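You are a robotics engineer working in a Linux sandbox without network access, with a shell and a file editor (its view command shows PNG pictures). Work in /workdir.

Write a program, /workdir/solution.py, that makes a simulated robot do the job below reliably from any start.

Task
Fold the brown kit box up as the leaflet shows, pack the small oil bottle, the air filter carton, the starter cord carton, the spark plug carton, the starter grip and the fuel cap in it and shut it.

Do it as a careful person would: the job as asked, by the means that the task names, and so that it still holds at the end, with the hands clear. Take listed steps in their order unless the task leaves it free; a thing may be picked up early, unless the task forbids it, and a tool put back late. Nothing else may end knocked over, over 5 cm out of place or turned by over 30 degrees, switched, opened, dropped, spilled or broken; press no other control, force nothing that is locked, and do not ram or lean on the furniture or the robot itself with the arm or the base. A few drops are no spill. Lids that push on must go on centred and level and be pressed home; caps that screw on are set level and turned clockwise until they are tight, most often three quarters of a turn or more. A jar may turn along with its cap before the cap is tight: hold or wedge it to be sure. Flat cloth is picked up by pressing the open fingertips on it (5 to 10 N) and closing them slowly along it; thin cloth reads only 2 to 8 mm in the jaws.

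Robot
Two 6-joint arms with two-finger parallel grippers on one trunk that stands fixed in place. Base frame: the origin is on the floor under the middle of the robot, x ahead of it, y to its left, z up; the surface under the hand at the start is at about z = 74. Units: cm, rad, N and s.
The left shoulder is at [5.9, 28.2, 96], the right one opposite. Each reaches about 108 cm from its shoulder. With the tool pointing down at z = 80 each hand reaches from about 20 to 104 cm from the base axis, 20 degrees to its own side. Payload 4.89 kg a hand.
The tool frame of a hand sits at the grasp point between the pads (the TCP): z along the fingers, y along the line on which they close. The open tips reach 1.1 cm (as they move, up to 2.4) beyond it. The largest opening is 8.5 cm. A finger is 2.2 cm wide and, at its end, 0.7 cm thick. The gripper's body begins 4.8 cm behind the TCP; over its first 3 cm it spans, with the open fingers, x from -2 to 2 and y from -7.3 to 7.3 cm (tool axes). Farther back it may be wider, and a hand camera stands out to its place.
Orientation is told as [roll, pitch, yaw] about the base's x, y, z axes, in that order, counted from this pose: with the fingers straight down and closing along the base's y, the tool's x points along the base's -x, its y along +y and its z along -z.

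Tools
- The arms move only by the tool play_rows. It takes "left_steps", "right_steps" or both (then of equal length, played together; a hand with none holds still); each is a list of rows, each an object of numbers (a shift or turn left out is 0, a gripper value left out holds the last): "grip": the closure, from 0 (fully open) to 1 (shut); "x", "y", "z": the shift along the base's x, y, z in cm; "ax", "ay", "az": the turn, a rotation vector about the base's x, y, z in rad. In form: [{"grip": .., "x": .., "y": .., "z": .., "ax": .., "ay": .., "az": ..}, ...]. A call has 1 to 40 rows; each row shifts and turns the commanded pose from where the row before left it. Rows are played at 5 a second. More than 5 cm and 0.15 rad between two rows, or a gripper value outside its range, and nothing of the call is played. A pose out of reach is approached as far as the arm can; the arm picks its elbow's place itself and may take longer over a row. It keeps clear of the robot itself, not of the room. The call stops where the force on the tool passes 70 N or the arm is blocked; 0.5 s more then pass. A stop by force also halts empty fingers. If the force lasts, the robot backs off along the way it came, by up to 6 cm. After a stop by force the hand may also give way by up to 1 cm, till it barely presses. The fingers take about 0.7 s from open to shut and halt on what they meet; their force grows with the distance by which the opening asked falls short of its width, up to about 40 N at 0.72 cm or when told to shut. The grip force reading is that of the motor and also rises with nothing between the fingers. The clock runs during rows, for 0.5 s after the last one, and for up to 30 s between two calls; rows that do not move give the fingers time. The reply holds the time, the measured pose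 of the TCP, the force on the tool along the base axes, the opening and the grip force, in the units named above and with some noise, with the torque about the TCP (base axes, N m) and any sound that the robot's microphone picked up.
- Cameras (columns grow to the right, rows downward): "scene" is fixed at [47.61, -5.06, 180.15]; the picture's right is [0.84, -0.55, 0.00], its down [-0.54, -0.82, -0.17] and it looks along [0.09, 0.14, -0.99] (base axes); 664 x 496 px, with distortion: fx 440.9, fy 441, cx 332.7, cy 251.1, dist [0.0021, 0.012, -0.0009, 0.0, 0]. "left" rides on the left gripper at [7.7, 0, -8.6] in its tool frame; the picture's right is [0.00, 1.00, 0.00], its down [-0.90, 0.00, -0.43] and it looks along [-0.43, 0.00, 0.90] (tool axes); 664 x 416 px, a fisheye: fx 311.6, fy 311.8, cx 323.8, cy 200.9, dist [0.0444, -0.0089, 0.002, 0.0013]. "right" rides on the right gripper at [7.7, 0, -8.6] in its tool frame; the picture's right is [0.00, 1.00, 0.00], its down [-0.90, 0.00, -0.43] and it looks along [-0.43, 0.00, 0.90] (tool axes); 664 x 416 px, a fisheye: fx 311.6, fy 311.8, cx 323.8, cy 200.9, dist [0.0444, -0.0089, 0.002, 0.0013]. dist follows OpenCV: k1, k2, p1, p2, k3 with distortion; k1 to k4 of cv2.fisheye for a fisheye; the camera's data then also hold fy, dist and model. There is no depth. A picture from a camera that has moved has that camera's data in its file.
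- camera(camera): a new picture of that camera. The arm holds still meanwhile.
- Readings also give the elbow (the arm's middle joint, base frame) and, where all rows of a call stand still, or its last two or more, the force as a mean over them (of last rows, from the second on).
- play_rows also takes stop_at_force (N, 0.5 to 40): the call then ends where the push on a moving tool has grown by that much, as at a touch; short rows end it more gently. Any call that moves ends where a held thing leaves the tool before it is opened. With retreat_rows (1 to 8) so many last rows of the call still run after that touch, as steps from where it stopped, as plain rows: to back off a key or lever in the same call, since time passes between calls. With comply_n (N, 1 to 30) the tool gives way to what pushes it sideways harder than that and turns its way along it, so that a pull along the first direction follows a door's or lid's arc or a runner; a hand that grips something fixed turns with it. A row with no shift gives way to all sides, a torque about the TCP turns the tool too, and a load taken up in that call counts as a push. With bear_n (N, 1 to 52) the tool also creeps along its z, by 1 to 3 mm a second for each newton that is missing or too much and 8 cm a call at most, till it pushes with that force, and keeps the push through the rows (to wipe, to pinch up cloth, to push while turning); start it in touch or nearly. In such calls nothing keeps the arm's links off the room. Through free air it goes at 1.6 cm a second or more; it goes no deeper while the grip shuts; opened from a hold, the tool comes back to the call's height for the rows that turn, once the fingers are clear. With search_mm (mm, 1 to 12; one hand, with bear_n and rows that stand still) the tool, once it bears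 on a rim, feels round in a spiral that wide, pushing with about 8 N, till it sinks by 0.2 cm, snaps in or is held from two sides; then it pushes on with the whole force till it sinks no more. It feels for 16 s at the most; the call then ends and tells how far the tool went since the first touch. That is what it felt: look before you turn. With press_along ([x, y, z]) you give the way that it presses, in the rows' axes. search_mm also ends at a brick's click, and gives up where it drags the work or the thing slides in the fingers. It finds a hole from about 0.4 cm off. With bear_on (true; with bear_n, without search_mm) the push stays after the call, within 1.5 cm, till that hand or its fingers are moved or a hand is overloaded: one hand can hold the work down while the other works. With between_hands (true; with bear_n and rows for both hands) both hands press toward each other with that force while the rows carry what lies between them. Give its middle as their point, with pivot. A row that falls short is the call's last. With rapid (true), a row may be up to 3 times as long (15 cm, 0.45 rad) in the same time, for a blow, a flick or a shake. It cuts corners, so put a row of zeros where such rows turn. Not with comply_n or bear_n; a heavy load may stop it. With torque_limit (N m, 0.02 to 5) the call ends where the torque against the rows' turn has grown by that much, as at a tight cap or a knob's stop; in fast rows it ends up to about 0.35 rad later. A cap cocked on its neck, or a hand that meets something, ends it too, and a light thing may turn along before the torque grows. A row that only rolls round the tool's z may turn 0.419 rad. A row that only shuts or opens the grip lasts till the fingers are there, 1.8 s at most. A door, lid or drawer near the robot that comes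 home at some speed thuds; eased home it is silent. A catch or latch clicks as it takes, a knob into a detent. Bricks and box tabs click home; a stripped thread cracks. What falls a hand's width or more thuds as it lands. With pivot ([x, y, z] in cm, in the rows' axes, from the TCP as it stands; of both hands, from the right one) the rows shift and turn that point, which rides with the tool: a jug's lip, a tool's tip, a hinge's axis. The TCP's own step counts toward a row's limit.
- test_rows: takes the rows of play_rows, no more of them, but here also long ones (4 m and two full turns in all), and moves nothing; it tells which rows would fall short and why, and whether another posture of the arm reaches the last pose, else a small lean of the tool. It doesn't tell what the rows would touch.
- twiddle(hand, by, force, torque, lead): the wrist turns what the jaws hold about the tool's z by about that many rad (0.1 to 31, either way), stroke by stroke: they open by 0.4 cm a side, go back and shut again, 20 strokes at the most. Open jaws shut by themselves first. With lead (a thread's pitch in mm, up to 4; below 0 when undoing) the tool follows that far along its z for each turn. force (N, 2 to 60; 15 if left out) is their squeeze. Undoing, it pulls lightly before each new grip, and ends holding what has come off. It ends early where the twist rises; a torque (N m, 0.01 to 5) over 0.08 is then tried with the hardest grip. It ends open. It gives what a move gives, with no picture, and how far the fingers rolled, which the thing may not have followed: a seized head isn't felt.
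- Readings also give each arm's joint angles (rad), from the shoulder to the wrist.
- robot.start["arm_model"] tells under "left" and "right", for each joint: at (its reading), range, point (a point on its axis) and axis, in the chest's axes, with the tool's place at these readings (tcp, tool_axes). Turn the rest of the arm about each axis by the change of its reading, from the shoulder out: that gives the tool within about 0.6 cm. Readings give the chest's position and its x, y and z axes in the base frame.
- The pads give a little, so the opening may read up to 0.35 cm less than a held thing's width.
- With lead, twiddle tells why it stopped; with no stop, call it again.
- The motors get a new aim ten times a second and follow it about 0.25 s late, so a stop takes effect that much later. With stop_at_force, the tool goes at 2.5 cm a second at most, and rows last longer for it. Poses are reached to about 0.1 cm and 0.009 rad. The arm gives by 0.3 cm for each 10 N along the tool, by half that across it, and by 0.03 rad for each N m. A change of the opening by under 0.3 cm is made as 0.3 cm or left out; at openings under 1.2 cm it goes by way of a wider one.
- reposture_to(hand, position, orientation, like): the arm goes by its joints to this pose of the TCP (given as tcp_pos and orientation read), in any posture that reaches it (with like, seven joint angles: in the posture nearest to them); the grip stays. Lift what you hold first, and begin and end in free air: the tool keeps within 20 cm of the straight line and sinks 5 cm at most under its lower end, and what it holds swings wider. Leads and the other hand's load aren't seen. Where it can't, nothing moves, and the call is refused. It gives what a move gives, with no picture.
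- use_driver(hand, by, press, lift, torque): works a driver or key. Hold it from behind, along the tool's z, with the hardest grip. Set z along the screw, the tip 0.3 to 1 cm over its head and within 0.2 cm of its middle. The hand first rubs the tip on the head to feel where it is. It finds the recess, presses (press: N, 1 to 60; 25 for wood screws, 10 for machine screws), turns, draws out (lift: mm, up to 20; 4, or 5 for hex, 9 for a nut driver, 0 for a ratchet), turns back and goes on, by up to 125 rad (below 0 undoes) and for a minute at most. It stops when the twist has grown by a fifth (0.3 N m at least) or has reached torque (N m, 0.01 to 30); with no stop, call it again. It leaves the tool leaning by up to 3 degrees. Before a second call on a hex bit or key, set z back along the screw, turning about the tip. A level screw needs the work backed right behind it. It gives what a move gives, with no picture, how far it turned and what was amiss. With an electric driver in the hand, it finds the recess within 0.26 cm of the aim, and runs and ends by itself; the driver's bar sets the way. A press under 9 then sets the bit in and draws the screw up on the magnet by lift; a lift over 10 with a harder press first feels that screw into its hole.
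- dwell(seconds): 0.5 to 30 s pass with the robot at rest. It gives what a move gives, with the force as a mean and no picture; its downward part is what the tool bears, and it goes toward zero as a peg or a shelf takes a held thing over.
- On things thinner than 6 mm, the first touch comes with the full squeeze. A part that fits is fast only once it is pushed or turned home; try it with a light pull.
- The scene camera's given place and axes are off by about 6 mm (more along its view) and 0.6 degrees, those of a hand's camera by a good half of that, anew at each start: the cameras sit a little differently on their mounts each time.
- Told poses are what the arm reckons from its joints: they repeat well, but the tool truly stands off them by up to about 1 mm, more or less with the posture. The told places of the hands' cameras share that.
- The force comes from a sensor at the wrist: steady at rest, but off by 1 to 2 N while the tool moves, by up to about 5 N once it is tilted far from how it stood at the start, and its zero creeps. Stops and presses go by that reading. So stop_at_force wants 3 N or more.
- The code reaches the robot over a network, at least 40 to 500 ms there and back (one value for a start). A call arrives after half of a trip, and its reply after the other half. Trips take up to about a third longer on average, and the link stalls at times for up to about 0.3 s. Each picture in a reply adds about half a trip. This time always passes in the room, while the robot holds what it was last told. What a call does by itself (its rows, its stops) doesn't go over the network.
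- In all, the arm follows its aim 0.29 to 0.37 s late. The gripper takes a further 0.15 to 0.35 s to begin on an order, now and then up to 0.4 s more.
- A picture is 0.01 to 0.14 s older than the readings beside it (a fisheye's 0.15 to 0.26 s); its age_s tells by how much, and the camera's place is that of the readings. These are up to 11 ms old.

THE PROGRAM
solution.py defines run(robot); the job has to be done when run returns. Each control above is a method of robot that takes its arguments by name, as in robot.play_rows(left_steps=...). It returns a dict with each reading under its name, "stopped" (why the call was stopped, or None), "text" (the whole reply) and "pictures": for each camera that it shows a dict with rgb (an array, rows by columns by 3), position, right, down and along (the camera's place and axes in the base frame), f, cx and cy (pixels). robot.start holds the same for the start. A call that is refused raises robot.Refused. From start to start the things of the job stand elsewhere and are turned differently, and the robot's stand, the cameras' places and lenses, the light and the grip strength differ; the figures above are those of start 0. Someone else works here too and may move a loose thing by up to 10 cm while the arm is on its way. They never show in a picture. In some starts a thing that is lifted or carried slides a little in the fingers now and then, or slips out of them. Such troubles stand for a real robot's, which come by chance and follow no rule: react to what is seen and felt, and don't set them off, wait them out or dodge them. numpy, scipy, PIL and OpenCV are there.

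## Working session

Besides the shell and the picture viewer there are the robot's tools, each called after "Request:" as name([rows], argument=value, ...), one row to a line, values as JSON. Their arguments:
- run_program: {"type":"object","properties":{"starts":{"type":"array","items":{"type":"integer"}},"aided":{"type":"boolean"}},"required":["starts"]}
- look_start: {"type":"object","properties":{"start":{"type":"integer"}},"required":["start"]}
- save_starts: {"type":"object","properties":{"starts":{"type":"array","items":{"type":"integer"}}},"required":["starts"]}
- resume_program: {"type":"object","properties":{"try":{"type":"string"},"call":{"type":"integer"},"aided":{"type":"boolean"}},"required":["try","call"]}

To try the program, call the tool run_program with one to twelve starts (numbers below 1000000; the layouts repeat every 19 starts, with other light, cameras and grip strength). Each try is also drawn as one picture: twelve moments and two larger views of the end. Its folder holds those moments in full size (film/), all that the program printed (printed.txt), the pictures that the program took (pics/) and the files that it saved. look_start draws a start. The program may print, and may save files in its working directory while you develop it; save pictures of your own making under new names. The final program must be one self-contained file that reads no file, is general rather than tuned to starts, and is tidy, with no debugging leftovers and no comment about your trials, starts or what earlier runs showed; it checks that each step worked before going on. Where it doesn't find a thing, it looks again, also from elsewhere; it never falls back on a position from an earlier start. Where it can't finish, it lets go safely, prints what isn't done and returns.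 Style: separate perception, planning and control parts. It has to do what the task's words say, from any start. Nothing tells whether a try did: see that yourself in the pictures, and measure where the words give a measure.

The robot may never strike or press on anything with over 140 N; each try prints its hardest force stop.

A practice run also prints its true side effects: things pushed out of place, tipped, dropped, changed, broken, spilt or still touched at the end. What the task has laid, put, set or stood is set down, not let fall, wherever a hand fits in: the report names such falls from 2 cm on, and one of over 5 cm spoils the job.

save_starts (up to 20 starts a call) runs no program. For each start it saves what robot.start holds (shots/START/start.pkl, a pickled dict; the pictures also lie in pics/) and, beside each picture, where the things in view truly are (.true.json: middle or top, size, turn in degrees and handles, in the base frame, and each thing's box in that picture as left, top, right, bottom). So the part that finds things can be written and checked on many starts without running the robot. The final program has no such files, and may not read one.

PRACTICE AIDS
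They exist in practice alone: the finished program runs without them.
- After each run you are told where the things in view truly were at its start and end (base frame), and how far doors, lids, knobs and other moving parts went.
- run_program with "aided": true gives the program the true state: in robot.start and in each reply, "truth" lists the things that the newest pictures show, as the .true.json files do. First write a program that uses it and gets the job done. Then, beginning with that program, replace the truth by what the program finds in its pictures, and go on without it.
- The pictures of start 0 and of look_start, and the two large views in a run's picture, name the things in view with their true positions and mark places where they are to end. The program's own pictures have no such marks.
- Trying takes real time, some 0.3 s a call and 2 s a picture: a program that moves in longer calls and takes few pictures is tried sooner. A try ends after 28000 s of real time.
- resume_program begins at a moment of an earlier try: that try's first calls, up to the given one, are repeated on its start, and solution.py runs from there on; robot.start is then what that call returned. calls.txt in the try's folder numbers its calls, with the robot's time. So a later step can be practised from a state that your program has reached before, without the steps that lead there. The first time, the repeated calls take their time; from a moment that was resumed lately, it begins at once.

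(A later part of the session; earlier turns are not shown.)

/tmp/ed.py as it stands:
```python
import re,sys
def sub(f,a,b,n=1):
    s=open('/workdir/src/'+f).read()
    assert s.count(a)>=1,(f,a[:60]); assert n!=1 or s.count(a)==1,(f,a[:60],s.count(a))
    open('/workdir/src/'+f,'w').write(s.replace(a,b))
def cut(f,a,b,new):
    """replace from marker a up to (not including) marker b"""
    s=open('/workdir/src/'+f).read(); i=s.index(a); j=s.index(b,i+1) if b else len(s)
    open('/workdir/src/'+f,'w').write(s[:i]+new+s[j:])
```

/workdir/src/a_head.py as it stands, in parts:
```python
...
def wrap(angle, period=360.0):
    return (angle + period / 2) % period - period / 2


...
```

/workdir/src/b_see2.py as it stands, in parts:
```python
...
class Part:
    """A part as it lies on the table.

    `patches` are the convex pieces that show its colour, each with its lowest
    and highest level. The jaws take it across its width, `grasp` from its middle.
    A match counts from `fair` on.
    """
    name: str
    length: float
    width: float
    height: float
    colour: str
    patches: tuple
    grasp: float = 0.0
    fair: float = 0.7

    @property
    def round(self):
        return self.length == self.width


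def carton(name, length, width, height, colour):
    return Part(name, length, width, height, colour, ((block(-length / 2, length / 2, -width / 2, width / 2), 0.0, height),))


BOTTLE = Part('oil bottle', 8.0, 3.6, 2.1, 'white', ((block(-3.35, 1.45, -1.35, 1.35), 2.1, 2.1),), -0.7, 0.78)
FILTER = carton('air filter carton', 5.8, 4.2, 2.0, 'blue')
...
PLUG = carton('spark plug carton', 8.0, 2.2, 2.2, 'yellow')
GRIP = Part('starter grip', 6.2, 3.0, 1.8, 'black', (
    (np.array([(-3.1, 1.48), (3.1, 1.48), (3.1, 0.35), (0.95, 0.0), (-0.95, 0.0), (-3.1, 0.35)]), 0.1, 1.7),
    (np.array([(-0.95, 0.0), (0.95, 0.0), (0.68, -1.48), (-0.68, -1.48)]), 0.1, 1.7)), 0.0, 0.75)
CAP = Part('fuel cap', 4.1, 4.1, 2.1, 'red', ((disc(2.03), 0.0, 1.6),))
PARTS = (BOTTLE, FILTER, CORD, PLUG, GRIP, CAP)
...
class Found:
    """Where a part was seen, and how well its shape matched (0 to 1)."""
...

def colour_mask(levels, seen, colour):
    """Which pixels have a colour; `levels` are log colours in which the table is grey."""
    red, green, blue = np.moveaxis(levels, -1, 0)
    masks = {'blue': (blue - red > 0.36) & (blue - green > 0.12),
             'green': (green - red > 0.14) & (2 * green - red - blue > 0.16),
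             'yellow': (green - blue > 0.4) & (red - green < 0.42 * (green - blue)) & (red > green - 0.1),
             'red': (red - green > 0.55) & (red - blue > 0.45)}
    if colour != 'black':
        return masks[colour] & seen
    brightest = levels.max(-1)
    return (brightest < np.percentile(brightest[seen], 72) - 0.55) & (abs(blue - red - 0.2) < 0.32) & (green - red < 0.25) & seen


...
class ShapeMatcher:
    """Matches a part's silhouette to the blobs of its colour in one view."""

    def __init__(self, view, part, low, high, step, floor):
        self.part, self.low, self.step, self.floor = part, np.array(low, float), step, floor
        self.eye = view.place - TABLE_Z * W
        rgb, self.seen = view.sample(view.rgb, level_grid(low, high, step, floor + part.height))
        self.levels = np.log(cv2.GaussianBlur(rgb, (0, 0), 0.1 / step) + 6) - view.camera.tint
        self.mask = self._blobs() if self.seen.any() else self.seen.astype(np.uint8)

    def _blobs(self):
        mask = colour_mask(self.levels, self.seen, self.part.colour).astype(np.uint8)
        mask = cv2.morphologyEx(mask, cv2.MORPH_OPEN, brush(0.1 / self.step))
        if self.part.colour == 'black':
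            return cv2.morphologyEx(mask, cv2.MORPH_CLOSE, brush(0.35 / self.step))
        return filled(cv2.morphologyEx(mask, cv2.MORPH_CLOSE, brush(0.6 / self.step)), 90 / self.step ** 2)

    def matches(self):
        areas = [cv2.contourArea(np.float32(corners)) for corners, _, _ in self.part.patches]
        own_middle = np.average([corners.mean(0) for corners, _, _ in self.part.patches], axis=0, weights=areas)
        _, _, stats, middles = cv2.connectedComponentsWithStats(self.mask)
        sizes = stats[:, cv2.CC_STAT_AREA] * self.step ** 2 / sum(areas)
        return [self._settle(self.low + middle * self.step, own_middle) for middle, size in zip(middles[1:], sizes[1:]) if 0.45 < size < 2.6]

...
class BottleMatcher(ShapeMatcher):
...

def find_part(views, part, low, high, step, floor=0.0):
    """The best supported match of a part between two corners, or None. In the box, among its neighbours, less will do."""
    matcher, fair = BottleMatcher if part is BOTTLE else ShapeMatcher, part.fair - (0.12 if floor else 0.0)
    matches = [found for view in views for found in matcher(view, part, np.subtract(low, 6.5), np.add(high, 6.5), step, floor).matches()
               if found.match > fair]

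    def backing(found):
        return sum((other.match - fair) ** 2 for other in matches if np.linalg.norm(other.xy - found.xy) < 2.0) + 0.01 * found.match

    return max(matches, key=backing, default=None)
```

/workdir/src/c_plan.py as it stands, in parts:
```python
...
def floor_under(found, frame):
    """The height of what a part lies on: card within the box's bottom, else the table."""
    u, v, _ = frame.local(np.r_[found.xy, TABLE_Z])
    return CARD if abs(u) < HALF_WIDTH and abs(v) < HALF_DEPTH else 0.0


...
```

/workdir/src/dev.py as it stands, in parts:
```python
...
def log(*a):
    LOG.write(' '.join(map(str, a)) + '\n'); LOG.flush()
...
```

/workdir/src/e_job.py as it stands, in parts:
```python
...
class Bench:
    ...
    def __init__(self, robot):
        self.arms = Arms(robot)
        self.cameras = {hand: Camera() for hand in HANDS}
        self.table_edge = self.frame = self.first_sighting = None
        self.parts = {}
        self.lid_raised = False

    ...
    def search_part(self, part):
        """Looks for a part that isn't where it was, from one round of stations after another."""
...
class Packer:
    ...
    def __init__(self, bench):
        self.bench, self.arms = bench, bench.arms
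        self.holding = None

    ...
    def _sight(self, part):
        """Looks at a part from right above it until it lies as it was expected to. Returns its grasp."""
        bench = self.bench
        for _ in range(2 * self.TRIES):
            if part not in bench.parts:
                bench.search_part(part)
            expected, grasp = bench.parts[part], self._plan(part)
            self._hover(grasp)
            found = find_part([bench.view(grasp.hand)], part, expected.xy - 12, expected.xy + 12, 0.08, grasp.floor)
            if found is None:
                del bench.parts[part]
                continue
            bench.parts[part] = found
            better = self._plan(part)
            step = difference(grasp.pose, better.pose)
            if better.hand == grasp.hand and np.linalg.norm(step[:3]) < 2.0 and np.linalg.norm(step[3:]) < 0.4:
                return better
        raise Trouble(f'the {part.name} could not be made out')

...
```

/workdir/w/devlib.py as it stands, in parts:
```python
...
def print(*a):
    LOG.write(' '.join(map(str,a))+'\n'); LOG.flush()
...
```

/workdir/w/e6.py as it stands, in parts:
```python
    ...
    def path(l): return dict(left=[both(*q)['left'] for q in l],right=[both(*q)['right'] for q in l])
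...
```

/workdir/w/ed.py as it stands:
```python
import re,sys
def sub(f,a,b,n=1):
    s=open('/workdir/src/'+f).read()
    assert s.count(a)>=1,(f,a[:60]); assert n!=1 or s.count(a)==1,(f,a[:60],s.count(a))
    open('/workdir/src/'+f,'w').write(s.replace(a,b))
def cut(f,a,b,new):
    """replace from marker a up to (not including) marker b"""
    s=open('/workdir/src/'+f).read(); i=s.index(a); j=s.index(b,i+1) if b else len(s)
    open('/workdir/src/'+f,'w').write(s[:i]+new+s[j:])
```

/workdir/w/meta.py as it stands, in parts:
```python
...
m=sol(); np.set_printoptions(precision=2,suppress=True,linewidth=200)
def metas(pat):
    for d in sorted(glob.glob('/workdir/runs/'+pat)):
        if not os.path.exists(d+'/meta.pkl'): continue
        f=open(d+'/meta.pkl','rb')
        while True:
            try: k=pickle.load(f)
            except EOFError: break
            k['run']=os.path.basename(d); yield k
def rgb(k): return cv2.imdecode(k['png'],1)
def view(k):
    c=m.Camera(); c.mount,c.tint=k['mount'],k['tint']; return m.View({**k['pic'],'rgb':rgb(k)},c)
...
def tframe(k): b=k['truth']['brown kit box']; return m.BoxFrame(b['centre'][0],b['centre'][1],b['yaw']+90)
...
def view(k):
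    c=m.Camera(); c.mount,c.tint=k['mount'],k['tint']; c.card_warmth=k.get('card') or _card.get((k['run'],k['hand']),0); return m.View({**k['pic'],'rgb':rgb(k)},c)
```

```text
truly, at the end (base frame, cm): brown kit box middle [58.0, 7.6, 74.1], turned -180.0 degrees; brown kit box wall top middle [58.0, 15.4, 79.2], turned to 91.4 degrees (shut 90.0, open 0.0); brown kit box lid middle [58.0, 6.8, 79.4], turned to 91.1 degrees (shut 90.0, open 0.0); brown kit box lid flap middle [58.0, 14.6, 77.5], turned to 88.4 degrees (shut 90.0, open 0.0); brown kit box front wall middle [58.0, 15.7, 76.7], turned to 89.4 degrees (shut 90.0, open 0.0); brown kit box inner wall middle [58.0, 15.0, 76.7], turned to 87.8 degrees (shut 90.0, open 0.0); brown kit box back wall middle [58.1, -0.7, 76.7], turned to 87.4 degrees (shut 90.0, open 0.0); brown kit box right lid wing middle [48.1, 7.1, 77.5], turned to 98.0 degrees (shut 90.0, open 0.0); brown kit box right side middle [47.4, 7.5, 76.7], turned to 89.4 degrees (shut 90.0, open 0.0); brown kit box left side middle [68.7, 7.6, 76.7], turned to 89.4 degrees (shut 90.0, open 0.0); box leaflet middle [95.4, -2.3, 87.3], turned -97.0 degrees
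truly, parts that move: brown kit box right front ear turns from 90 (shut) to 0 (open) degrees: -0 at the start, -54.6 to 160.4 on the way, 89.6 at the end; brown kit box inner wall turns from 90 (shut) to 0 (open) degrees: -0 at the start, -0 to 109.3 on the way, 87.8 at the end; brown kit box wall top turns from 90 (shut) to 0 (open) degrees: -0 at the start, -0.1 to 98 on the way, 91.4 at the end; brown kit box front wall turns from 90 (shut) to 0 (open) degrees: -0 at the start, -0.1 to 90.5 on the way, 89.4 at the end; brown kit box lid flap turns from 90 (shut) to 0 (open) degrees: 0 at the start, 0 to 121.8 on the way, 88.4 at the end; brown kit box right side turns from 90 (shut) to 0 (open) degrees: 0 at the start, 0 to 153.8 on the way, 89.4 at the end; brown kit box left lid wing turns from 90 (shut) to 0 (open) degrees: 0 at the start, 0 to 166 on the way, 95.9 at the end; brown kit box lid turns from 90 (shut) to 0 (open) degrees: -0 at the start, -0.3 to 91.1 on the way, 91.1 at the end
The box is folded, packed and shut.

start 50: the program ran to its end; ended at 649 s after 266 calls; force stops 0; side effects: none; picture: runs/052_start50/film.png
truly, at the start (base frame, cm): brown kit box middle [55.9, 17.7, 74.1], turned -165.0 degrees; small oil bottle middle [58.7, -26.5, 75.0], turned 90.0 degrees; brown kit box inside top [56.0, 17.5, 74.3], turned -165.0 degrees; air filter carton middle [77.1, 50.1, 75.0], turned 8.0 degrees; starter cord carton middle [74.3, 40.7, 75.0], turned 178.0 degrees; spark plug carton middle [46.7, 41.9, 75.1], turned -114.0 degrees; starter grip middle [44.7, -20.3, 74.9], turned -130.0 degrees; fuel cap middle [72.1, -25.6, 75.0], turned 19.0 degrees; brown kit box left front ear middle [65.9, 31.5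, 74.1], turned to -0.0 degrees (shut 90.0, open 0.0); brown kit box inner wall middle [51.7, 33.6, 74.1], turned to -0.0 degrees (shut 90.0, open 0.0); brown kit box wall top middle [52.4, 30.9, 74.1], turned to -0.0 degrees (shut 90.0, open 0.0); brown kit box front wall middle [53.2, 28.1, 74.1], turned to -0.0 degrees (shut 90.0, open 0.0); brown kit box left side middle [68.7, 21.1, 74.1], turned to 0.0 degrees (shut 90.0, open 0.0); brown kit box right lid wing middle [49.6, -6.0, 74.1], turned to 0.0 degrees (shut 90.0, open 0.0); brown kit box lid flap middle [63.8, -11.9, 74.1], turned to 0.0 degrees (shut 90.0, open 0.0); brown kit box lid middle [61.3, -2.5, 74.1], turned to 0.0 degrees (shut 90.0, open 0.0)
truly, at the end (base frame, cm): brown kit box wall top middle [52.5, 14.3, 79.2], turned to 91.8 degrees (shut 90.0, open 0.0); brown kit box lid flap middle [52.5, 13.5, 77.6], turned to 88.6 degrees (shut 90.0, open 0.0); brown kit box lid middle [52.7, 5.8, 79.5], turned to 90.8 degrees (shut 90.0, open 0.0); brown kit box front wall middle [52.5, 14.7, 76.7], turned to 89.4 degrees (shut 90.0, open 0.0); brown kit box back wall middle [52.8, -1.8, 76.7], turned to 87.4 degrees (shut 90.0, open 0.0); brown kit box right lid wing middle [42.8, 6.0, 77.6], turned to 98.8 degrees (shut 90.0, open 0.0); brown kit box left side middle [63.3, 6.7, 76.7], turned to 89.4 degrees (shut 90.0, open 0.0); brown kit box right side middle [42.0, 6.3, 76.7], turned to 89.4 degrees (shut 90.0, open 0.0); box leaflet middle [93.5, 17.7, 87.3], turned -77.0 degrees
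truly, parts that move: brown kit box left front ear turns from 90 (shut) to 0 (open) degrees: -0 at the start, -48 to 158.4 on the way, 89.6 at the end; brown kit box inner wall turns from 90 (shut) to 0 (open) degrees: -0 at the start, -0 to 109.4 on the way, 87.4 at the end; brown kit box wall top turns from 90 (shut) to 0 (open) degrees: -0 at the start, -0 to 97.6 on the way, 91.8 at the end; brown kit box front wall turns from 90 (shut) to 0 (open) degrees: -0 at the start, -0.1 to 90.5 on the way, 89.4 at the end; brown kit box left side turns from 90 (shut) to 0 (open) degrees: 0 at the start, 0 to 152 on the way, 89.4 at the end; brown kit box right lid wing turns from 90 (shut) to 0 (open) degrees: 0 at the start, 0 to 171.2 on the way, 98.8 at the end; brown kit box lid flap turns from 90 (shut) to 0 (open) degrees: 0 at the start, 0 to 123.7 on the way, 88.6 at the end; brown kit box lid turns from 90 (shut) to 0 (open) degrees: 0 at the start, -0.3 to 90.8 on the way, 90.8 at the end
The box is folded, packed and shut.

start 52: the program ran to its end; ended at 640 s after 258 calls; force stops 0; side effects: none; picture: runs/052_start52/film.png
truly, at the start (base frame, cm): brown kit box middle [70.7, 8.8, 74.1], turned -177.0 degrees; small oil bottle middle [60.9, -34.9, 75.0], turned 138.0 degrees; brown kit box inside top [70.7, 8.6, 74.3], turned -177.0 degrees; air filter carton middle [71.6, 36.2, 75.0], turned -86.0 degrees; starter cord carton middle [66.6, 48.0, 75.0], turned -164.0 degrees; spark plug carton middle [54.9, 40.0, 75.1], turned 32.0 degrees; starter grip middle [53.9, -22.1, 74.9], turned 113.0 degrees; fuel cap middle [88.2, -27.0, 75.0], turned 113.0 degrees; brown kit box right lid wing middle [59.8, -13.1, 74.1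], turned to 0.0 degrees (shut 90.0, open 0.0); brown kit box right back ear middle [58.1, -2.6, 74.1], turned to 0.0 degrees (shut 90.0, open 0.0); brown kit box lid middle [71.9, -12.1, 74.1], turned to 0.0 degrees (shut 90.0, open 0.0); brown kit box lid flap middle [72.5, -21.9, 74.1], turned to 0.0 degrees (shut 90.0, open 0.0); brown kit box back wall middle [71.3, -1.9, 74.1], turned to -0.0 degrees (shut 90.0, open 0.0); brown kit box inner wall middle [69.8, 25.2, 74.1], turned to -0.0 degrees (shut 90.0, open 0.0); brown kit box right side middle [57.5, 8.0, 74.1], turned to 0.0 degrees (shut 90.0, open 0.0); brown kit box wall top middle [69.9, 22.4, 74.1], turned to -0.0 degrees (shut 90.0, open 0.0)
truly, at the end (base frame, cm): brown kit box middle [63.0, 7.9, 74.1], turned -177.0 degrees; brown kit box wall top middle [62.6, 15.8, 79.3], turned to 90.4 degrees (shut 90.0, open 0.0); brown kit box lid flap middle [62.7, 14.9, 77.7], turned to 88.8 degrees (shut 90.0, open 0.0); brown kit box lid middle [63.0, 7.2, 79.5], turned to 90.5 degrees (shut 90.0, open 0.0); brown kit box front wall middle [62.6, 16.1, 76.7], turned to 89.4 degrees (shut 90.0, open 0.0); brown kit box back wall middle [63.4, -0.3, 76.7], turned to 87.4 degrees (shut 90.0, open 0.0); brown kit box right lid wing middle [53.1, 7.1, 77.6], turned to 98.8 degrees (shut 90.0, open 0.0); brown kit box left side middle [73.7, 8.4, 76.7], turned to 89.2 degrees (shut 90.0, open 0.0); brown kit box right side middle [52.3, 7.4, 76.7], turned to 89.2 degrees (shut 90.0, open 0.0); box leaflet middle [103.7, -3.7, 87.3], turned -92.0 degrees
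truly, parts that move: brown kit box right lid wing turns from 90 (shut) to 0 (open) degrees: 0 at the start, 0 to 171.3 on the way, 98.8 at the end; brown kit box right back ear turns from 90 (shut) to 0 (open) degrees: 0 at the start, -27.9 to 158.2 on the way, 89.4 at the end; brown kit box lid turns from 90 (shut) to 0 (open) degrees: 0 at the start, -0.3 to 90.5 on the way, 90.5 at the end; brown kit box lid flap turns from 90 (shut) to 0 (open) degrees: 0 at the start, 0 to 124.1 on the way, 88.8 at the end; brown kit box back wall turns from 90 (shut) to 0 (open) degrees: -0 at the start, -0.1 to 90.5 on the way, 87.4 at the end; brown kit box inner wall turns from 90 (shut) to 0 (open) degrees: -0 at the start, -0 to 109.4 on the way, 88.8 at the end; brown kit box right side turns from 90 (shut) to 0 (open) degrees: 0 at the start, 0 to 146.7 on the way, 89.2 at the end; brown kit box wall top turns from 90 (shut) to 0 (open) degrees: -0 at the start, -0 to 97.7 on the way, 90.4 at the end
The box is folded, packed and shut.

start 54: the program ran to its end; ended at 214 s after 118 calls; force stops 0; side effects: none; picture: runs/052_start54/film.png
truly, at the start (base frame, cm): brown kit box middle [74.1, -6.5, 74.1], turned 22.0 degrees; small oil bottle middle [67.9, -31.9, 75.0], turned -151.0 degrees; brown kit box inside top [74.0, -6.3, 74.3], turned 22.0 degrees; air filter carton middle [72.5, 53.1, 75.0], turned 77.0 degrees; starter cord carton middle [80.3, 41.0, 75.0], turned 154.0 degrees; spark plug carton middle [60.0, 43.5, 75.1], turned -44.0 degrees; starter grip middle [57.3, -27.4, 74.9], turned -34.0 degrees; fuel cap middle [93.4, -27.9, 75.0], turned 100.0 degrees; brown kit box left front ear middle [65.9, -21.4, 74.1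], turned to -0.0 degrees (shut 90.0, open 0.0); brown kit box left side middle [61.8, -11.5, 74.1], turned to 0.0 degrees (shut 90.0, open 0.0); brown kit box wall top middle [79.2, -19.1, 74.1], turned to -0.0 degrees (shut 90.0, open 0.0); brown kit box inner wall middle [80.3, -21.7, 74.1], turned to -0.0 degrees (shut 90.0, open 0.0); brown kit box front wall middle [78.1, -16.4, 74.1], turned to -0.0 degrees (shut 90.0, open 0.0); brown kit box lid flap middle [62.4, 21.9, 74.1], turned to 0.0 degrees (shut 90.0, open 0.0); brown kit box right lid wing middle [77.2, 17.8, 74.1], turned to 0.0 degrees (shut 90.0, open 0.0); brown kit box lid middle [66.1, 12.9, 74.1], turned to 0.0 degrees (shut 90.0, open 0.0)
truly, at the end (base frame, cm): brown kit box middle [74.1, -6.5, 74.1], turned 22.0 degrees; small oil bottle middle [70.6, -36.0, 75.0], turned -152.0 degrees; brown kit box inside top [74.0, -6.3, 74.3], turned 22.0 degrees; air filter carton middle [72.5, 53.1, 75.0], turned 77.0 degrees; starter cord carton middle [80.3, 41.0, 75.0], turned 154.0 degrees; spark plug carton middle [60.0, 43.5, 75.1], turned -44.0 degrees; starter grip middle [57.3, -27.4, 74.9], turned -34.0 degrees; fuel cap middle [93.4, -27.9, 75.0], turned 100.0 degrees; brown kit box left front ear middle [65.9, -21.4, 74.1], turned to -0.0 degrees (shut 90.0, open 0.0); brown kit box left side middle [61.8, -11.5, 74.1], turned to 0.0 degrees (shut 90.0, open 0.0); brown kit box wall top middle [79.2, -19.1, 74.1], turned to -0.0 degrees (shut 90.0, open 0.0); brown kit box front wall middle [78.1, -16.4, 74.1], turned to -0.0 degrees (shut 90.0, open 0.0); brown kit box inner wall middle [80.3, -21.7, 74.1], turned to -0.0 degrees (shut 90.0, open 0.0); brown kit box right lid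 wing middle [77.2, 17.8, 74.1], turned to 0.0 degrees (shut 90.0, open 0.0); brown kit box lid flap middle [62.4, 21.9, 74.1], turned to 0.0 degrees (shut 90.0, open 0.0); brown kit box left back ear middle [57.8, -1.6, 74.1], turned to 0.0 degrees (shut 90.0, open 0.0)
truly, parts that move: brown kit box left front ear turns from 90 (shut) to 0 (open) degrees: -0 at the start, -0 to -0 on the way, -0 at the end; brown kit box left side turns from 90 (shut) to 0 (open) degrees: 0 at the start, 0 to 0 on the way, 0 at the end; brown kit box wall top turns from 90 (shut) to 0 (open) degrees: -0 at the start, -0 to -0 on the way, -0 at the end; brown kit box inner wall turns from 90 (shut) to 0 (open) degrees: -0 at the start, -0 to -0 on the way, -0 at the end; brown kit box front wall turns from 90 (shut) to 0 (open) degrees: -0 at the start, -0 to -0 on the way, -0 at the end; brown kit box lid flap turns from 90 (shut) to 0 (open) degrees: 0 at the start, 0 to 0 on the way, 0 at the end; brown kit box right lid wing turns from 90 (shut) to 0 (open) degrees: 0 at the start, 0 to 0 on the way, 0 at the end; brown kit box lid turns from 90 (shut) to 0 (open) degrees: 0 at the start, 0 to 0 on the way, 0 at the end
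Stopped because the starter grip could not be made out. Not done: making room, squaring the blank, gathering the parts, folding the sides, folding the ears, folding the front wall, creasing the wings and the flap, raising the lid, packing, shutting the lid.

start 56: the program ran to its end; ended at 673 s after 298 calls; force stops 0; side effects: none; picture: runs/052_start56/film.png
truly, at the start (base frame, cm): brown kit box middle [69.0, 6.2, 74.1], turned 175.0 degrees; small oil bottle middle [70.5, -35.7, 75.0], turned 114.0 degrees; brown kit box inside top [69.0, 6.0, 74.3], turned 175.0 degrees; air filter carton middle [70.9, 35.7, 75.0], turned 154.0 degrees; starter cord carton middle [59.3, 51.8, 75.0], turned -42.0 degrees; spark plug carton middle [89.4, 43.6, 75.1], turned 46.0 degrees; starter grip middle [87.1, -21.6, 74.9], turned -12.0 degrees; fuel cap middle [87.7, -34.8, 75.0], turned -120.0 degrees; brown kit box inner wall middle [70.3, 22.6, 74.1], turned to -0.0 degrees (shut 90.0, open 0.0); brown kit box wall top middle [70.1, 19.7, 74.1], turned to -0.0 degrees (shut 90.0, open 0.0); brown kit box front wall middle [69.8, 16.9, 74.1], turned to -0.0 degrees (shut 90.0, open 0.0); brown kit box lid flap middle [66.5, -24.4, 74.1], turned to 0.0 degrees (shut 90.0, open 0.0); brown kit box lid middle [67.3, -14.7, 74.1], turned to 0.0 degrees (shut 90.0, open 0.0); brown kit box right lid wing middle [55.1, -14.0, 74.1], turned to 0.0 degrees (shut 90.0, open 0.0); brown kit box right front ear middle [56.7, 18.0, 74.1], turned to -0.0 degrees (shut 90.0, open 0.0); brown kit box left front ear middle [83.0, 15.8, 74.1], turned to -0.0 degrees (shut 90.0, open 0.0)
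truly, at the end (base frame, cm): brown kit box middle [63.9, 6.5, 74.1], turned 179.0 degrees; brown kit box wall top middle [64.0, 14.3, 79.2], turned to 91.1 degrees (shut 90.0, open 0.0); brown kit box lid middle [63.9, 5.8, 79.3], turned to 92.1 degrees (shut 90.0, open 0.0); brown kit box lid flap middle [64.0, 13.5, 77.2], turned to 87.5 degrees (shut 90.0, open 0.0); brown kit box front wall middle [64.0, 14.7, 76.7], turned to 89.4 degrees (shut 90.0, open 0.0); brown kit box inner wall middle [64.0, 14.0, 76.7], turned to 88.1 degrees (shut 90.0, open 0.0); brown kit box back wall middle [63.8, -1.8, 76.7], turned to 87.5 degrees (shut 90.0, open 0.0); brown kit box right lid wing middle [54.0, 6.3, 77.4], turned to 98.3 degrees (shut 90.0, open 0.0); brown kit box right side middle [53.2, 6.7, 76.7], turned to 89.3 degrees (shut 90.0, open 0.0); brown kit box left side middle [74.6, 6.3, 76.7], turned to 89.3 degrees (shut 90.0, open 0.0); box leaflet middle [98.7, 16.7, 87.3], turned -90.0 degrees
truly, parts that move: brown kit box inner wall turns from 90 (shut) to 0 (open) degrees: -0 at the start, -0 to 108.9 on the way, 88.1 at the end; brown kit box wall top turns from 90 (shut) to 0 (open) degrees: -0 at the start, -0 to 97.5 on the way, 91.1 at the end; brown kit box front wall turns from 90 (shut) to 0 (open) degrees: -0 at the start, -0.1 to 90.5 on the way, 89.4 at the end; brown kit box lid flap turns from 90 (shut) to 0 (open) degrees: 0 at the start, 0 to 123.4 on the way, 87.5 at the end; brown kit box lid turns from 90 (shut) to 0 (open) degrees: 0 at the start, -0.3 to 92.1 on the way, 92.1 at the end; brown kit box right lid wing turns from 90 (shut) to 0 (open) degrees: 0 at the start, 0 to 171.3 on the way, 98.3 at the end; brown kit box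 right front ear turns from 90 (shut) to 0 (open) degrees: -0 at the start, -51.2 to 157.9 on the way, 89.6 at the end; brown kit box left front ear turns from 90 (shut) to 0 (open) degrees: -0 at the start, -54.4 to 157.9 on the way, 89.6 at the end
The box is folded, packed and shut.

start 60: the program ran to its end; ended at 648 s after 256 calls; force stops 0; side effects: none; picture: runs/052_start60/film.png
truly, at the start (base frame, cm): brown kit box middle [63.8, 0.4, 74.1], turned 175.0 degrees; small oil bottle middle [67.3, -43.8, 75.0], turned -121.0 degrees; brown kit box inside top [63.8, 0.2, 74.3], turned 175.0 degrees; air filter carton middle [61.5, 29.9, 75.0], turned -140.0 degrees; starter cord carton middle [76.8, 22.8, 75.0], turned 122.0 degrees; spark plug carton middle [50.1, 30.6, 75.1], turned 68.0 degrees; starter grip middle [83.0, -34.8, 74.9], turned 67.0 degrees; fuel cap middle [51.3, -42.6, 75.0], turned -44.0 degrees; brown kit box lid flap middle [61.1, -30.2, 74.1], turned to 0.0 degrees (shut 90.0, open 0.0); brown kit box lid middle [61.9, -20.4, 74.1], turned to 0.0 degrees (shut 90.0, open 0.0); brown kit box left lid wing middle [74.0, -21.8, 74.1], turned to 0.0 degrees (shut 90.0, open 0.0); brown kit box right lid wing middle [49.8, -19.7, 74.1], turned to 0.0 degrees (shut 90.0, open 0.0); brown kit box right front ear middle [51.6, 12.3, 74.1], turned to -0.0 degrees (shut 90.0, open 0.0); brown kit box back wall middle [62.8, -10.3, 74.1], turned to -0.0 degrees (shut 90.0, open 0.0); brown kit box inner wall middle [65.2, 16.8, 74.1], turned to -0.0 degrees (shut 90.0, open 0.0); brown kit box wall top middle [65.0, 14.0, 74.1], turned to -0.0 degrees (shut 90.0, open 0.0)
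truly, at the end (base frame, cm): brown kit box middle [58.3, 0.7, 74.1], turned 178.0 degrees; brown kit box wall top middle [58.6, 8.5, 79.2], turned to 91.3 degrees (shut 90.0, open 0.0); brown kit box lid middle [58.3, 0.0, 79.4], turned to 91.5 degrees (shut 90.0, open 0.0); brown kit box lid flap middle [58.6, 7.7, 77.4], turned to 88.0 degrees (shut 90.0, open 0.0); brown kit box front wall middle [58.6, 8.8, 76.7], turned to 89.4 degrees (shut 90.0, open 0.0); brown kit box inner wall middle [58.6, 8.1, 76.7], turned to 87.9 degrees (shut 90.0, open 0.0); brown kit box back wall middle [58.1, -7.6, 76.7], turned to 87.5 degrees (shut 90.0, open 0.0); brown kit box right lid wing middle [48.5, 0.6, 77.4], turned to 99.6 degrees (shut 90.0, open 0.0); brown kit box left side middle [69.0, 0.3, 76.7], turned to 89.6 degrees (shut 90.0, open 0.0); brown kit box right side middle [47.7, 1.0, 76.7], turned to 89.4 degrees (shut 90.0, open 0.0); brown kit box right back ear middle [50.3, -6.9, 76.7], turned to 89.4 degrees (shut 90.0, open 0.0); box leaflet middle [96.6, 6.5, 87.3], turned -106.0 degrees
truly, parts that move: brown kit box lid flap turns from 90 (shut) to 0 (open) degrees: 0 at the start, 0 to 124.6 on the way, 88 at the end; brown kit box lid turns from 90 (shut) to 0 (open) degrees: 0 at the start, -0.4 to 91.5 on the way, 91.5 at the end; brown kit box left lid wing turns from 90 (shut) to 0 (open) degrees: 0 at the start, 0 to 167.2 on the way, 96.7 at the end; brown kit box right lid wing turns from 90 (shut) to 0 (open) degrees: 0 at the start, 0 to 172 on the way, 99.6 at the end; brown kit box right front ear turns from 90 (shut) to 0 (open) degrees: -0 at the start, -55.6 to 158 on the way, 89.6 at the end; brown kit box back wall turns from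 90 (shut) to 0 (open) degrees: -0 at the start, -0.1 to 90.5 on the way, 87.5 at the end; brown kit box inner wall turns from 90 (shut) to 0 (open) degrees: -0 at the start, -0 to 108.9 on the way, 87.9 at the end; brown kit box wall top turns from 90 (shut) to 0 (open) degrees: -0 at the start, -0 to 97.6 on the way, 91.3 at the end
The box is folded, packed and shut.
```

```bash
cd /workdir && grep -E '^(==|>>)' runs/052_start54/log.txt | cut -c1-150 | head -40; cat > w/g54.py <<'E'
from meta import *
K=[k for k in metas('052_start54') if '_sight' in k['by'] and 'search_part' not in k['by']]
print([(k['n'],k['hand']) for k in K])
ims=[]
for k in K[1:3]:
    v=view(k); t=k['truth']['starter grip']; c=np.array(t['centre'][:2])
    M=m.ShapeMatcher(v,m.GRIP,c-18.5,c+18.5,0.08,0.0); print(M.matches())
    ims+= [cv2.resize(rgb(k),(740,463)), np.dstack([M.mask[:463,:463]*255]*3)]
cv2.imwrite('/workdir/w/r.png',np.hstack(ims[:2])[:,:,::-1])
E
cd w && python g54.py
```

```text
== survey call 0 t 0 
== clear_working_area call 10 t 14 err(-0.1,-0.1,0.3) 
>> find oil bottle -0.1,0.1,0/0.97 (array([ 15.43, -21.09,   1.  ]), 7, 0)
>> inhand oil bottle [ 0.66 -0.06  1.86] planned 0.7 tilt 0
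>> find starter grip NONE (array([ 23.53, -12.9 ,   0.9 ]), -56, 0)
>> find starter grip NONE (array([ 23.53, -12.9 ,   0.9 ]), -56, 0)
>> find starter grip NONE (array([ 23.53, -12.9 ,   0.9 ]), -56, 0)
>> find starter grip NONE (array([ 23.53, -12.9 ,   0.9 ]), -56, 0)
>> find starter grip NONE (array([ 23.53, -12.9 ,   0.9 ]), -56, 0)
>> find starter grip NONE (array([ 23.53, -12.9 ,   0.9 ]), -56, 0)
>> find starter grip NONE (array([ 23.53, -12.9 ,   0.9 ]), -56, 0)
>> find starter grip NONE (array([ 23.53, -12.9 ,   0.9 ]), -56, 0)
== FAIL clear_working_area Trouble('the starter grip could not be made out') box=(74.1, -6.5, 74.1, 22.0, 0)
== END t 214 box=(74.1, -6.5, 74.1, 22.0, 0)
== parts oil[14.3, -26.0, 1.0] filt[-20.8, 55.9, 1.0] cord[-23.5, 41.7, 1.0] plug[-5.7, 51.6, 1.1] star[23.4, -13.1, 0.9] fuel[-9.9, -27.1, 1.0]
[(13, 'right'), (25, 'right'), (38, 'right'), (51, 'right'), (64, 'right'), (77, 'right'), (90, 'right'), (103, 'right'), (116, 'right')]
[Found(x=np.float64(69.68199713227027), y=np.float64(-35.781695743683606), heading=np.float64(420.0), match=0.5434878932415877), Found(x=np.float64(71.86292732855681), y=np.float64(-36.13771926284084), heading=np.float64(0.0), match=0.0), Found(x=np.float64(57.44576610549575), y=np.float64(-27.096632759585997), heading=np.float64(320.64), match=0.7342381100174851)]
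[Found(x=np.float64(69.6585911881231), y=np.float64(-35.866805788056915), heading=np.float64(420.0), match=0.5335204308187472), Found(x=np.float64(71.97738140417457), y=np.float64(-36.151764038409475), heading=np.float64(0.0), match=0.0), Found(x=np.float64(57.495902311642126), y=np.float64(-27.109729999325012), heading=np.float64(319.8), match=0.7337199155265252)]
```

View /workdir/w/r.png

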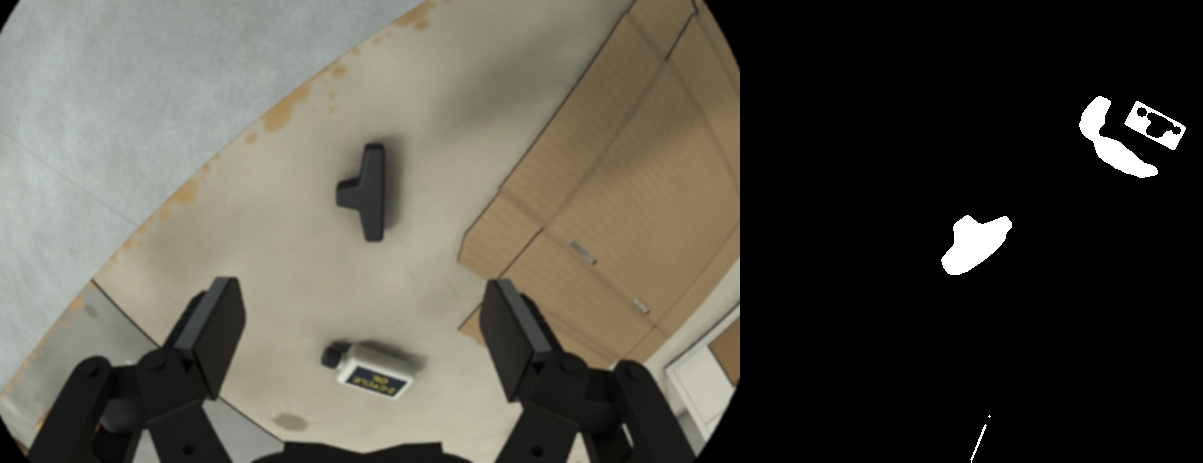

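```bash
cd /workdir/w && cat > g55.py <<'E'
from meta import *
from multiprocessing import Pool
import re
src=open('/workdir/src/b_see2.py').read()
def work(run):
    out=[]
    for k in metas(run):
        t=k['truth'].get('starter grip')
        if not t or k['step'] not in('pack','clear_working_area','gather'): continue
        if k['by'][-1] in('INHAND',) or 'INHAND' in k['by'] or 'look_round' in k['by']: continue
        c=np.array(t['centre'][:2]); floor=m.floor_under(m.Found(*c,0,0),tframe(k))
        if t['centre'][2]>75.6: continue
        if np.linalg.norm(k['tool'][:2,3]-c)>(3 if '_sight' in k['by'] else 30) or (not floor and '_sight' not in k['by']): continue
        v=view(k); row=[]
        for th in (0.55,0.75,0.95):
            def cm(levels,seen,colour):
                red,green,blue=np.moveaxis(levels,-1,0); b=levels.max(-1)
                return (b<np.percentile(b[seen],72)-th)&(abs(blue-red-0.2)<0.32)&(green-red<0.25)&seen
            m.colour_mask=cm; r=10.5 if floor else 18.5
            F=[f for f in m.ShapeMatcher(v,m.GRIP,c-r,c+r,0.08,floor).matches()]
            near=[f for f in F if np.linalg.norm(f.xy-c)<2]; far=[f.match for f in F if np.linalg.norm(f.xy-c)>=2]
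            f=max(near,key=lambda f:f.match,default=None)
            row+=[f.match,np.linalg.norm(f.xy-c),abs(m.wrap(f.heading-t['yaw'],180))] if f else [0,np.nan,np.nan]
            row.append(max(far,default=0))
        out.append((k['run'],k['n'],floor,'_sight' in k['by'],row))
    return out
runs=[os.path.basename(d) for a in('045','046','051','052') for d in sorted(glob.glob(f'/workdir/runs/{a}_*'))]
R=sum(Pool(8).map(work,runs),[]); pickle.dump(R,open('/tmp/g55.pkl','wb'))
for name,sel in(('table',lambda r:not r[2]),('box',lambda r:r[2])):
    A=np.array([r[4] for r in R if sel(r)]); print(name,len(A))
    for i,th in enumerate((0.55,0.75,0.95)):
        a=A[:,4*i:4*i+4]; print(th,'match',np.percentile(a[:,0],[0,5,25,50]),'err',np.nanpercentile(a[:,1],[50,95,100]),'ang',np.nanpercentile(a[:,2],[50,95,100]),'false',a[:,3].max().round(2))
    b=A[:,0::4].argmax(1); a=np.array([x[4*i:4*i+4] for x,i in zip(A,b)]); print('best',np.bincount(b),np.percentile(a[:,0],[0,5,25,50]),np.nanpercentile(a[:,1],[50,95,100]),np.nanpercentile(a[:,2],[50,95,100]))
E
nproc; time python g55.py
```

```text
2
table 75
0.55 match [0.73 0.73 0.81 0.86] err [0.14 0.35 0.43] ang [0.5  4.77 6.2 ] false 0.69
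0.75 match [0.82 0.83 0.87 0.89] err [0.17 0.33 0.38] ang [0.34 2.71 2.84] false 0.69
0.95 match [0.   0.   0.8  0.83] err [0.16 0.37 0.68] ang [0.5  2.82 7.82] false 0.3
best [ 7 63  5] [0.82 0.84 0.87 0.89] [0.16 0.33 0.43] [0.34 2.04 2.84]
box 241
0.55 match [0.59 0.71 0.74 0.77] err [0.2  0.57 0.78] ang [0.68 3.48 6.  ] false 0.0
0.75 match [0.   0.   0.43 0.68] err [0.22 0.57 0.75] ang [ 1.    6.56 13.32] false 0.41
0.95 match [0. 0. 0. 0.] err [0.49 1.28 1.64] ang [ 2.16 20.06 29.46] false 0.29
best [192  49] [0.59 0.71 0.74 0.77] [0.2  0.57 0.78] [0.68 4.16 6.68]
real	0m24.863s
user	0m46.193s
sys	0m2.114s
```

```bash
cd /workdir && python - <<'E'
import glob,re,collections,numpy as np
S=collections.defaultdict(list); N=collections.Counter()
for d in sorted(glob.glob('runs/04[56]_*')+glob.glob('runs/05[12]_*')):
    for l in open(d+'/log.txt'):
        m=re.match(r'>> find (.*?) (NONE|(\S+),(\S+),(\S+)/(\S+)) \(array\(\[(.*?)\]',l)
        if not m: continue
        u,v,_=map(float,m[7].split(',')); box=abs(u)<10.6 and abs(v)<8.2
        if m[2]=='NONE': N[m[1],box,d[5:]]+=1
        else: S[m[1],box].append([float(m[6]),np.hypot(float(m[3]),float(m[4])),abs(float(m[5]))])
for k in sorted(S): a=np.array(S[k]); print(k,len(a),np.percentile(a[:,0],[0,5,50]).round(2),np.percentile(a[:,1],[50,95,100]).round(2),np.percentile(a[:,2],[95,100]))
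print(dict(N))
E
for d in runs/05[12]_*; do grep -h '>> open' $d/log.txt | grep -v '\[\]' | sed "s|^|$d |"; done; grep -h '>> front' runs/05[12]_*/log.txt | awk '{print $3,$4,$5}' | sort | uniq -c | sort -k3 | head -5;  grep -h '>> sharpen False' runs/05[12]_*/log.txt | wc -l; grep -h '>> sharpen True' runs/05[12]_*/log.txt | grep -o '\[.*\]' | tr -d '[],' | tr ' ' '\n' | sort -n | head -12 | tr '\n' ' '
```

```text
('air filter carton', False) 47 [0.88 0.95 0.96] [0.14 0.28 0.32] [1. 1.]
('air filter carton', True) 78 [0.88 0.89 0.95] [0.2  0.45 0.64] [5. 6.]
('fuel cap', False) 60 [0.93 0.94 0.96] [0.1  0.22 0.28] [0. 0.]
('fuel cap', True) 75 [0.89 0.93 0.95] [0.14 0.3  1.  ] [0. 0.]
('oil bottle', False) 80 [0.92 0.94 0.96] [0.14 0.3  0.45] [1. 1.]
('oil bottle', True) 77 [0.77 0.8  0.88] [0.14 0.43 1.7 ] [1. 1.]
('spark plug carton', False) 61 [0.91 0.91 0.92] [0.14 0.28 0.36] [1. 1.]
('spark plug carton', True) 75 [0.78 0.8  0.82] [0.22 0.41 0.5 ] [3.3 4. ]
('starter cord carton', False) 53 [0.93 0.93 0.94] [0.14 0.29 0.42] [1. 1.]
('starter cord carton', True) 75 [0.91 0.92 0.94] [0.32 0.46 0.63] [1. 2.]
('starter grip', False) 64 [0.75 0.8  0.86] [0.1  0.32 0.42] [1. 3.]
('starter grip', True) 79 [0.71 0.75 0.86] [0.2  0.61 0.72] [1. 4.]
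{('starter cord carton', False, '052_start24'): 1, ('oil bottle', False, '052_start48'): 1, ('starter grip', False, '052_start54'): 8, ('starter grip', False, '052_start56'): 5}
      2 2 1.0 0.93
      3 2 1.0 0.95
      1 2 1.0 0.96
      2 2 1.0 0.98
     15 2 1.0 1.0
1
0.63 0.83 0.83 0.83 0.83 0.84 0.85 0.85 0.85 0.85 0.85 0.86 
```

```bash
cd /workdir && python - <<'E'
import sys
sys.path.insert(0,'/workdir/w')
from ed import *
sub('b_see2.py','''    and highest level. The jaws take it across its width, `grasp` from its middle.
    A match counts from `fair` on.
''','''    and highest level; of several `colours`, any may match. The jaws take it
    across its width, `grasp` from its middle. A match counts from `fair` on.
''')
sub('b_see2.py','''    colour: str
''','''    colours: tuple
''')
sub('b_see2.py','''return Part(name, length, width, height, colour, ((''','''return Part(name, length, width, height, (colour,), ((''')
sub('b_see2.py',"""2.1, 'white', ((""","""2.1, ('white',), ((""")
sub('b_see2.py',"""1.8, 'black', (""","""1.8, ('dark', 'black'), (""")
sub('b_see2.py',"""2.1, 'red', ((""","""2.1, ('red',), ((""")
sub('b_see2.py','''def colour_mask(levels, seen, colour):''','''DARKNESS = {'dark': 0.55, 'black': 0.75}    # how far below the surroundings' log brightness; a shadow may be dark, too


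def colour_mask(levels, seen, colour):''')
sub('b_see2.py','''    if colour != 'black':
        return masks[colour] & seen
    brightest = levels.max(-1)
    return (brightest < np.percentile(brightest[seen], 72) - 0.55) & (abs(blue - red - 0.2) < 0.32) & (green - red < 0.25) & seen
''','''    if colour in masks:
        return masks[colour] & seen
    brightest = levels.max(-1)
    grey = (abs(blue - red - 0.2) < 0.32) & (green - red < 0.25)
    return (brightest < np.percentile(brightest[seen], 72) - DARKNESS[colour]) & grey & seen
''')
sub('b_see2.py','''    def __init__(self, view, part, low, high, step, floor):
        self.part, self.low, self.step, self.floor = part, np.array(low, float), step, floor
''','''    def __init__(self, view, part, colour, low, high, step, floor):
        self.part, self.colour, self.low, self.step, self.floor = part, colour, low, step, floor
''')
sub('b_see2.py','''self.seen, self.part.colour).astype''','''self.seen, self.colour).astype''')
sub('b_see2.py','''        if self.part.colour == 'black':''','''        if self.colour in DARKNESS:''')
cut('b_see2.py','def find_part(','    def backing(found):','''def find_part(views, part, low, high, step, floor=0.0, lenient=False):
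    """The best supported match of a part between two corners, or None. In the box, among its neighbours, less will do."""
    matcher, fair = BottleMatcher if part is BOTTLE else ShapeMatcher, part.fair - (0.12 if floor or lenient else 0.0)
    low, high = np.subtract(low, 6.5), np.add(high, 6.5)
    matches = [found for view in views for colour in part.colours for found in matcher(view, part, colour, low, high, step, floor).matches()
               if found.match > fair]

''')
sub('e_job.py','''        """Looks at a part from right above it until it lies as it was expected to. Returns its grasp."""
        bench = self.bench
        for _ in range(2 * self.TRIES):
            if part not in bench.parts:
                bench.search_part(part)
''','''        """Looks at a part from right above it until it lies as it was expected to. Returns its grasp."""
        bench = self.bench
        for _ in range(2 * self.TRIES):
            searched = part not in bench.parts
            if searched:
                bench.search_part(part)
''')
sub('e_job.py','''expected.xy + 12, 0.08, grasp.floor)''','''expected.xy + 12, 0.08, grasp.floor, searched)''')
E
sed -n '/^def find_part/,$p' src/b_see2.py; grep -B3 -A6 'sharpen False' runs/05[12]_*/log.txt | cut -c1-190;  grep -B4 'sharpen True.*0\.63' runs/05[12]_*/log.txt | cut -c1-190; grep -A3 'find.*NONE' runs/052_start24/log.txt runs/052_start48/log.txt | cut -c1-170; python w/dist.py 052; cat w/b3.py
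```

```text
def find_part(views, part, low, high, step, floor=0.0, lenient=False):
    """The best supported match of a part between two corners, or None. In the box, among its neighbours, less will do."""
    matcher, fair = BottleMatcher if part is BOTTLE else ShapeMatcher, part.fair - (0.12 if floor or lenient else 0.0)
    low, high = np.subtract(low, 6.5), np.add(high, 6.5)
    matches = [found for view in views for colour in part.colours for found in matcher(view, part, colour, low, high, step, floor).matches()
               if found.match > fair]

    def backing(found):
        return sum((other.match - fair) ** 2 for other in matches if np.linalg.norm(other.xy - found.xy) < 2.0) + 0.01 * found.match

    return max(matches, key=backing, default=None)
runs/051_start19/log.txt-#38  82s L(-1.3,-11.9,28.1) F(-1,0,-0) g8.5/0 R(15.6,11.0,28.0) F(0,-0,-0) g8.5/0 
runs/051_start19/log.txt-#39  shot left 
runs/051_start19/log.txt-#40  shot right 
runs/051_start19/log.txt:>> sharpen False err(1.0,-1.2,-13.0) [0.08]
runs/051_start19/log.txt->> sharpen True err(0.1,0.0,0.4) [0.97]
runs/051_start19/log.txt->> slide 1.2 0.5638416682392907
runs/051_start19/log.txt-#41  87s L(0.1,-9.0,1.5) F(2,-2,12) g8.6/1 R(0.1,23.0,1.5) F(3,0,10) g8.6/0 lf=1 box=(63.8, 5.7, 74.1, -167.0, 0)
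runs/051_start19/log.txt-#42  91s L(-1.8,-10.0,1.4) F(3,1,11) g8.6/2 R(10.9,19.2,1.4) F(-4,2,6) g8.7/2 box=(62.7, 6.6, 74.1, -177.0, 0)
runs/051_start19/log.txt-#43  92s L(-1.8,-10.1,8.6) F(-0,1,-0) g8.5/0 R(11.2,19.2,8.6) F(0,1,-2) g8.5/0 !! stopped in row 3 (right hand): the held thing left the tool; the commanded pose is 
runs/051_start19/log.txt-#44  96s L(-1.2,-10.0,28.0) F(-0,0,-0) g8.5/0 R(5.6,17.8,28.1) F(0,-1,-1) g8.5/0 
runs/052_start60/log.txt-#192  516s R(6.1,-3.1,15.0) F(0,-0,-0) g8.5/0 
runs/052_start60/log.txt-#193  shot right 
runs/052_start60/log.txt-#194  520s R(0.0,19.4,28.0) F(0,-0,0) g8.5/0 
runs/052_start60/log.txt-#195  shot right 
runs/052_start60/log.txt:>> sharpen True err(1.1,-0.0,-0.3) [0.63]
runs/052_start24/log.txt:>> find starter cord carton NONE (array([-12.08, -18.87,   1.  ]), 17, 0)
runs/052_start24/log.txt-#173  437s L(-24.8,-24.2,22.0) F(0,-0,-0) g8.5/0 R(-2.0,44.2,24.0) F(-0,-0,-0) g8.5/0 
runs/052_start24/log.txt-#174  442s L(-21.7,-19.7,36.0) F(1,-0,0) g8.5/0 R(-21.7,24.3,36.0) F(-0,0,-0) g8.5/0 
runs/052_start24/log.txt-#175  shot left 
--
runs/052_start48/log.txt:>> find oil bottle NONE (array([-3.02, 33.4 ,  1.  ]), 32, 0)
runs/052_start48/log.txt-#157  414s L(-2.2,-34.6,24.0) F(0,-0,-0) g8.5/0 R(-2.7,42.0,22.0) F(1,0,-0) g8.5/0 
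runs/052_start48/log.txt-#158  418s L(-12.2,-14.5,36.1) F(0,-1,-0) g8.5/0 R(-12.0,29.5,36.0) F(0,0,0) g8.5/0 
runs/052_start48/log.txt-#159  shot left 
052_start24 ['filter@pack#145:9.7', 'cord@pack#172:13.6'] []
052_start40 [] []
052_start41 [] []
052_start43 [] []
052_start45 [] []
052_start46 ['fuel@clear_working_area#32:8.5'] []
052_start48 ['oil@pack#156:8.8', 'plug@pack#225:1.2'] ["oil:['0.34', '0.01', '2.66']/0.7/t2"]
052_start50 ['cord@pack#181:8.8'] []
052_start52 [] ["filter:['0.39', '0.', '1.73']/-0.0/t0"]
052_start54 [] []
052_start56 [] []
052_start60 [] []
# survey performance of all parts on the logged survey views
from meta import *
import sys, itertools
from multiprocessing import Pool
def tn(p): return 'small oil bottle' if p is m.BOTTLE else p.name
def one(run):
    ks=[k for k in metas(run) if k['step']=='survey']; last=[k for k in metas(run) if k['step']!='survey'][:1]
    if not ks or not last: return ''
    cal={}
    for k in metas(run):
        if k['step']!='survey' and k['hand'] not in cal: cal[k['hand']]=k
    for k in ks: k.update({n:cal[k['hand']][n] for n in('mount','tint','edge')})
    vs=[view(k) for k in ks[:6]]; e=ks[0]['edge']; o=run+' '
    for p in [m.PARTS[int(i)] for i in sys.argv[2]]:
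        t=ks[5]['truth'].get(tn(p)); f=m.find_part(vs,p,(e,-62),(e+65,62),.16)
        o+='%-24s'%('none' if f is None else 'no truth' if not t else '%.1f,%.1f,%d/%.2f'%(f.x-t['centre'][0],f.y-t['centre'][1],0 if p.round else m.wrap(f.heading-t['yaw'],360 if p in(m.BOTTLE,m.GRIP) else 180),f.match))
    return o
for o in Pool(2).map(one,[os.path.basename(d) for d in sorted(glob.glob('/workdir/runs/'+sys.argv[1]))]): print(o)
```

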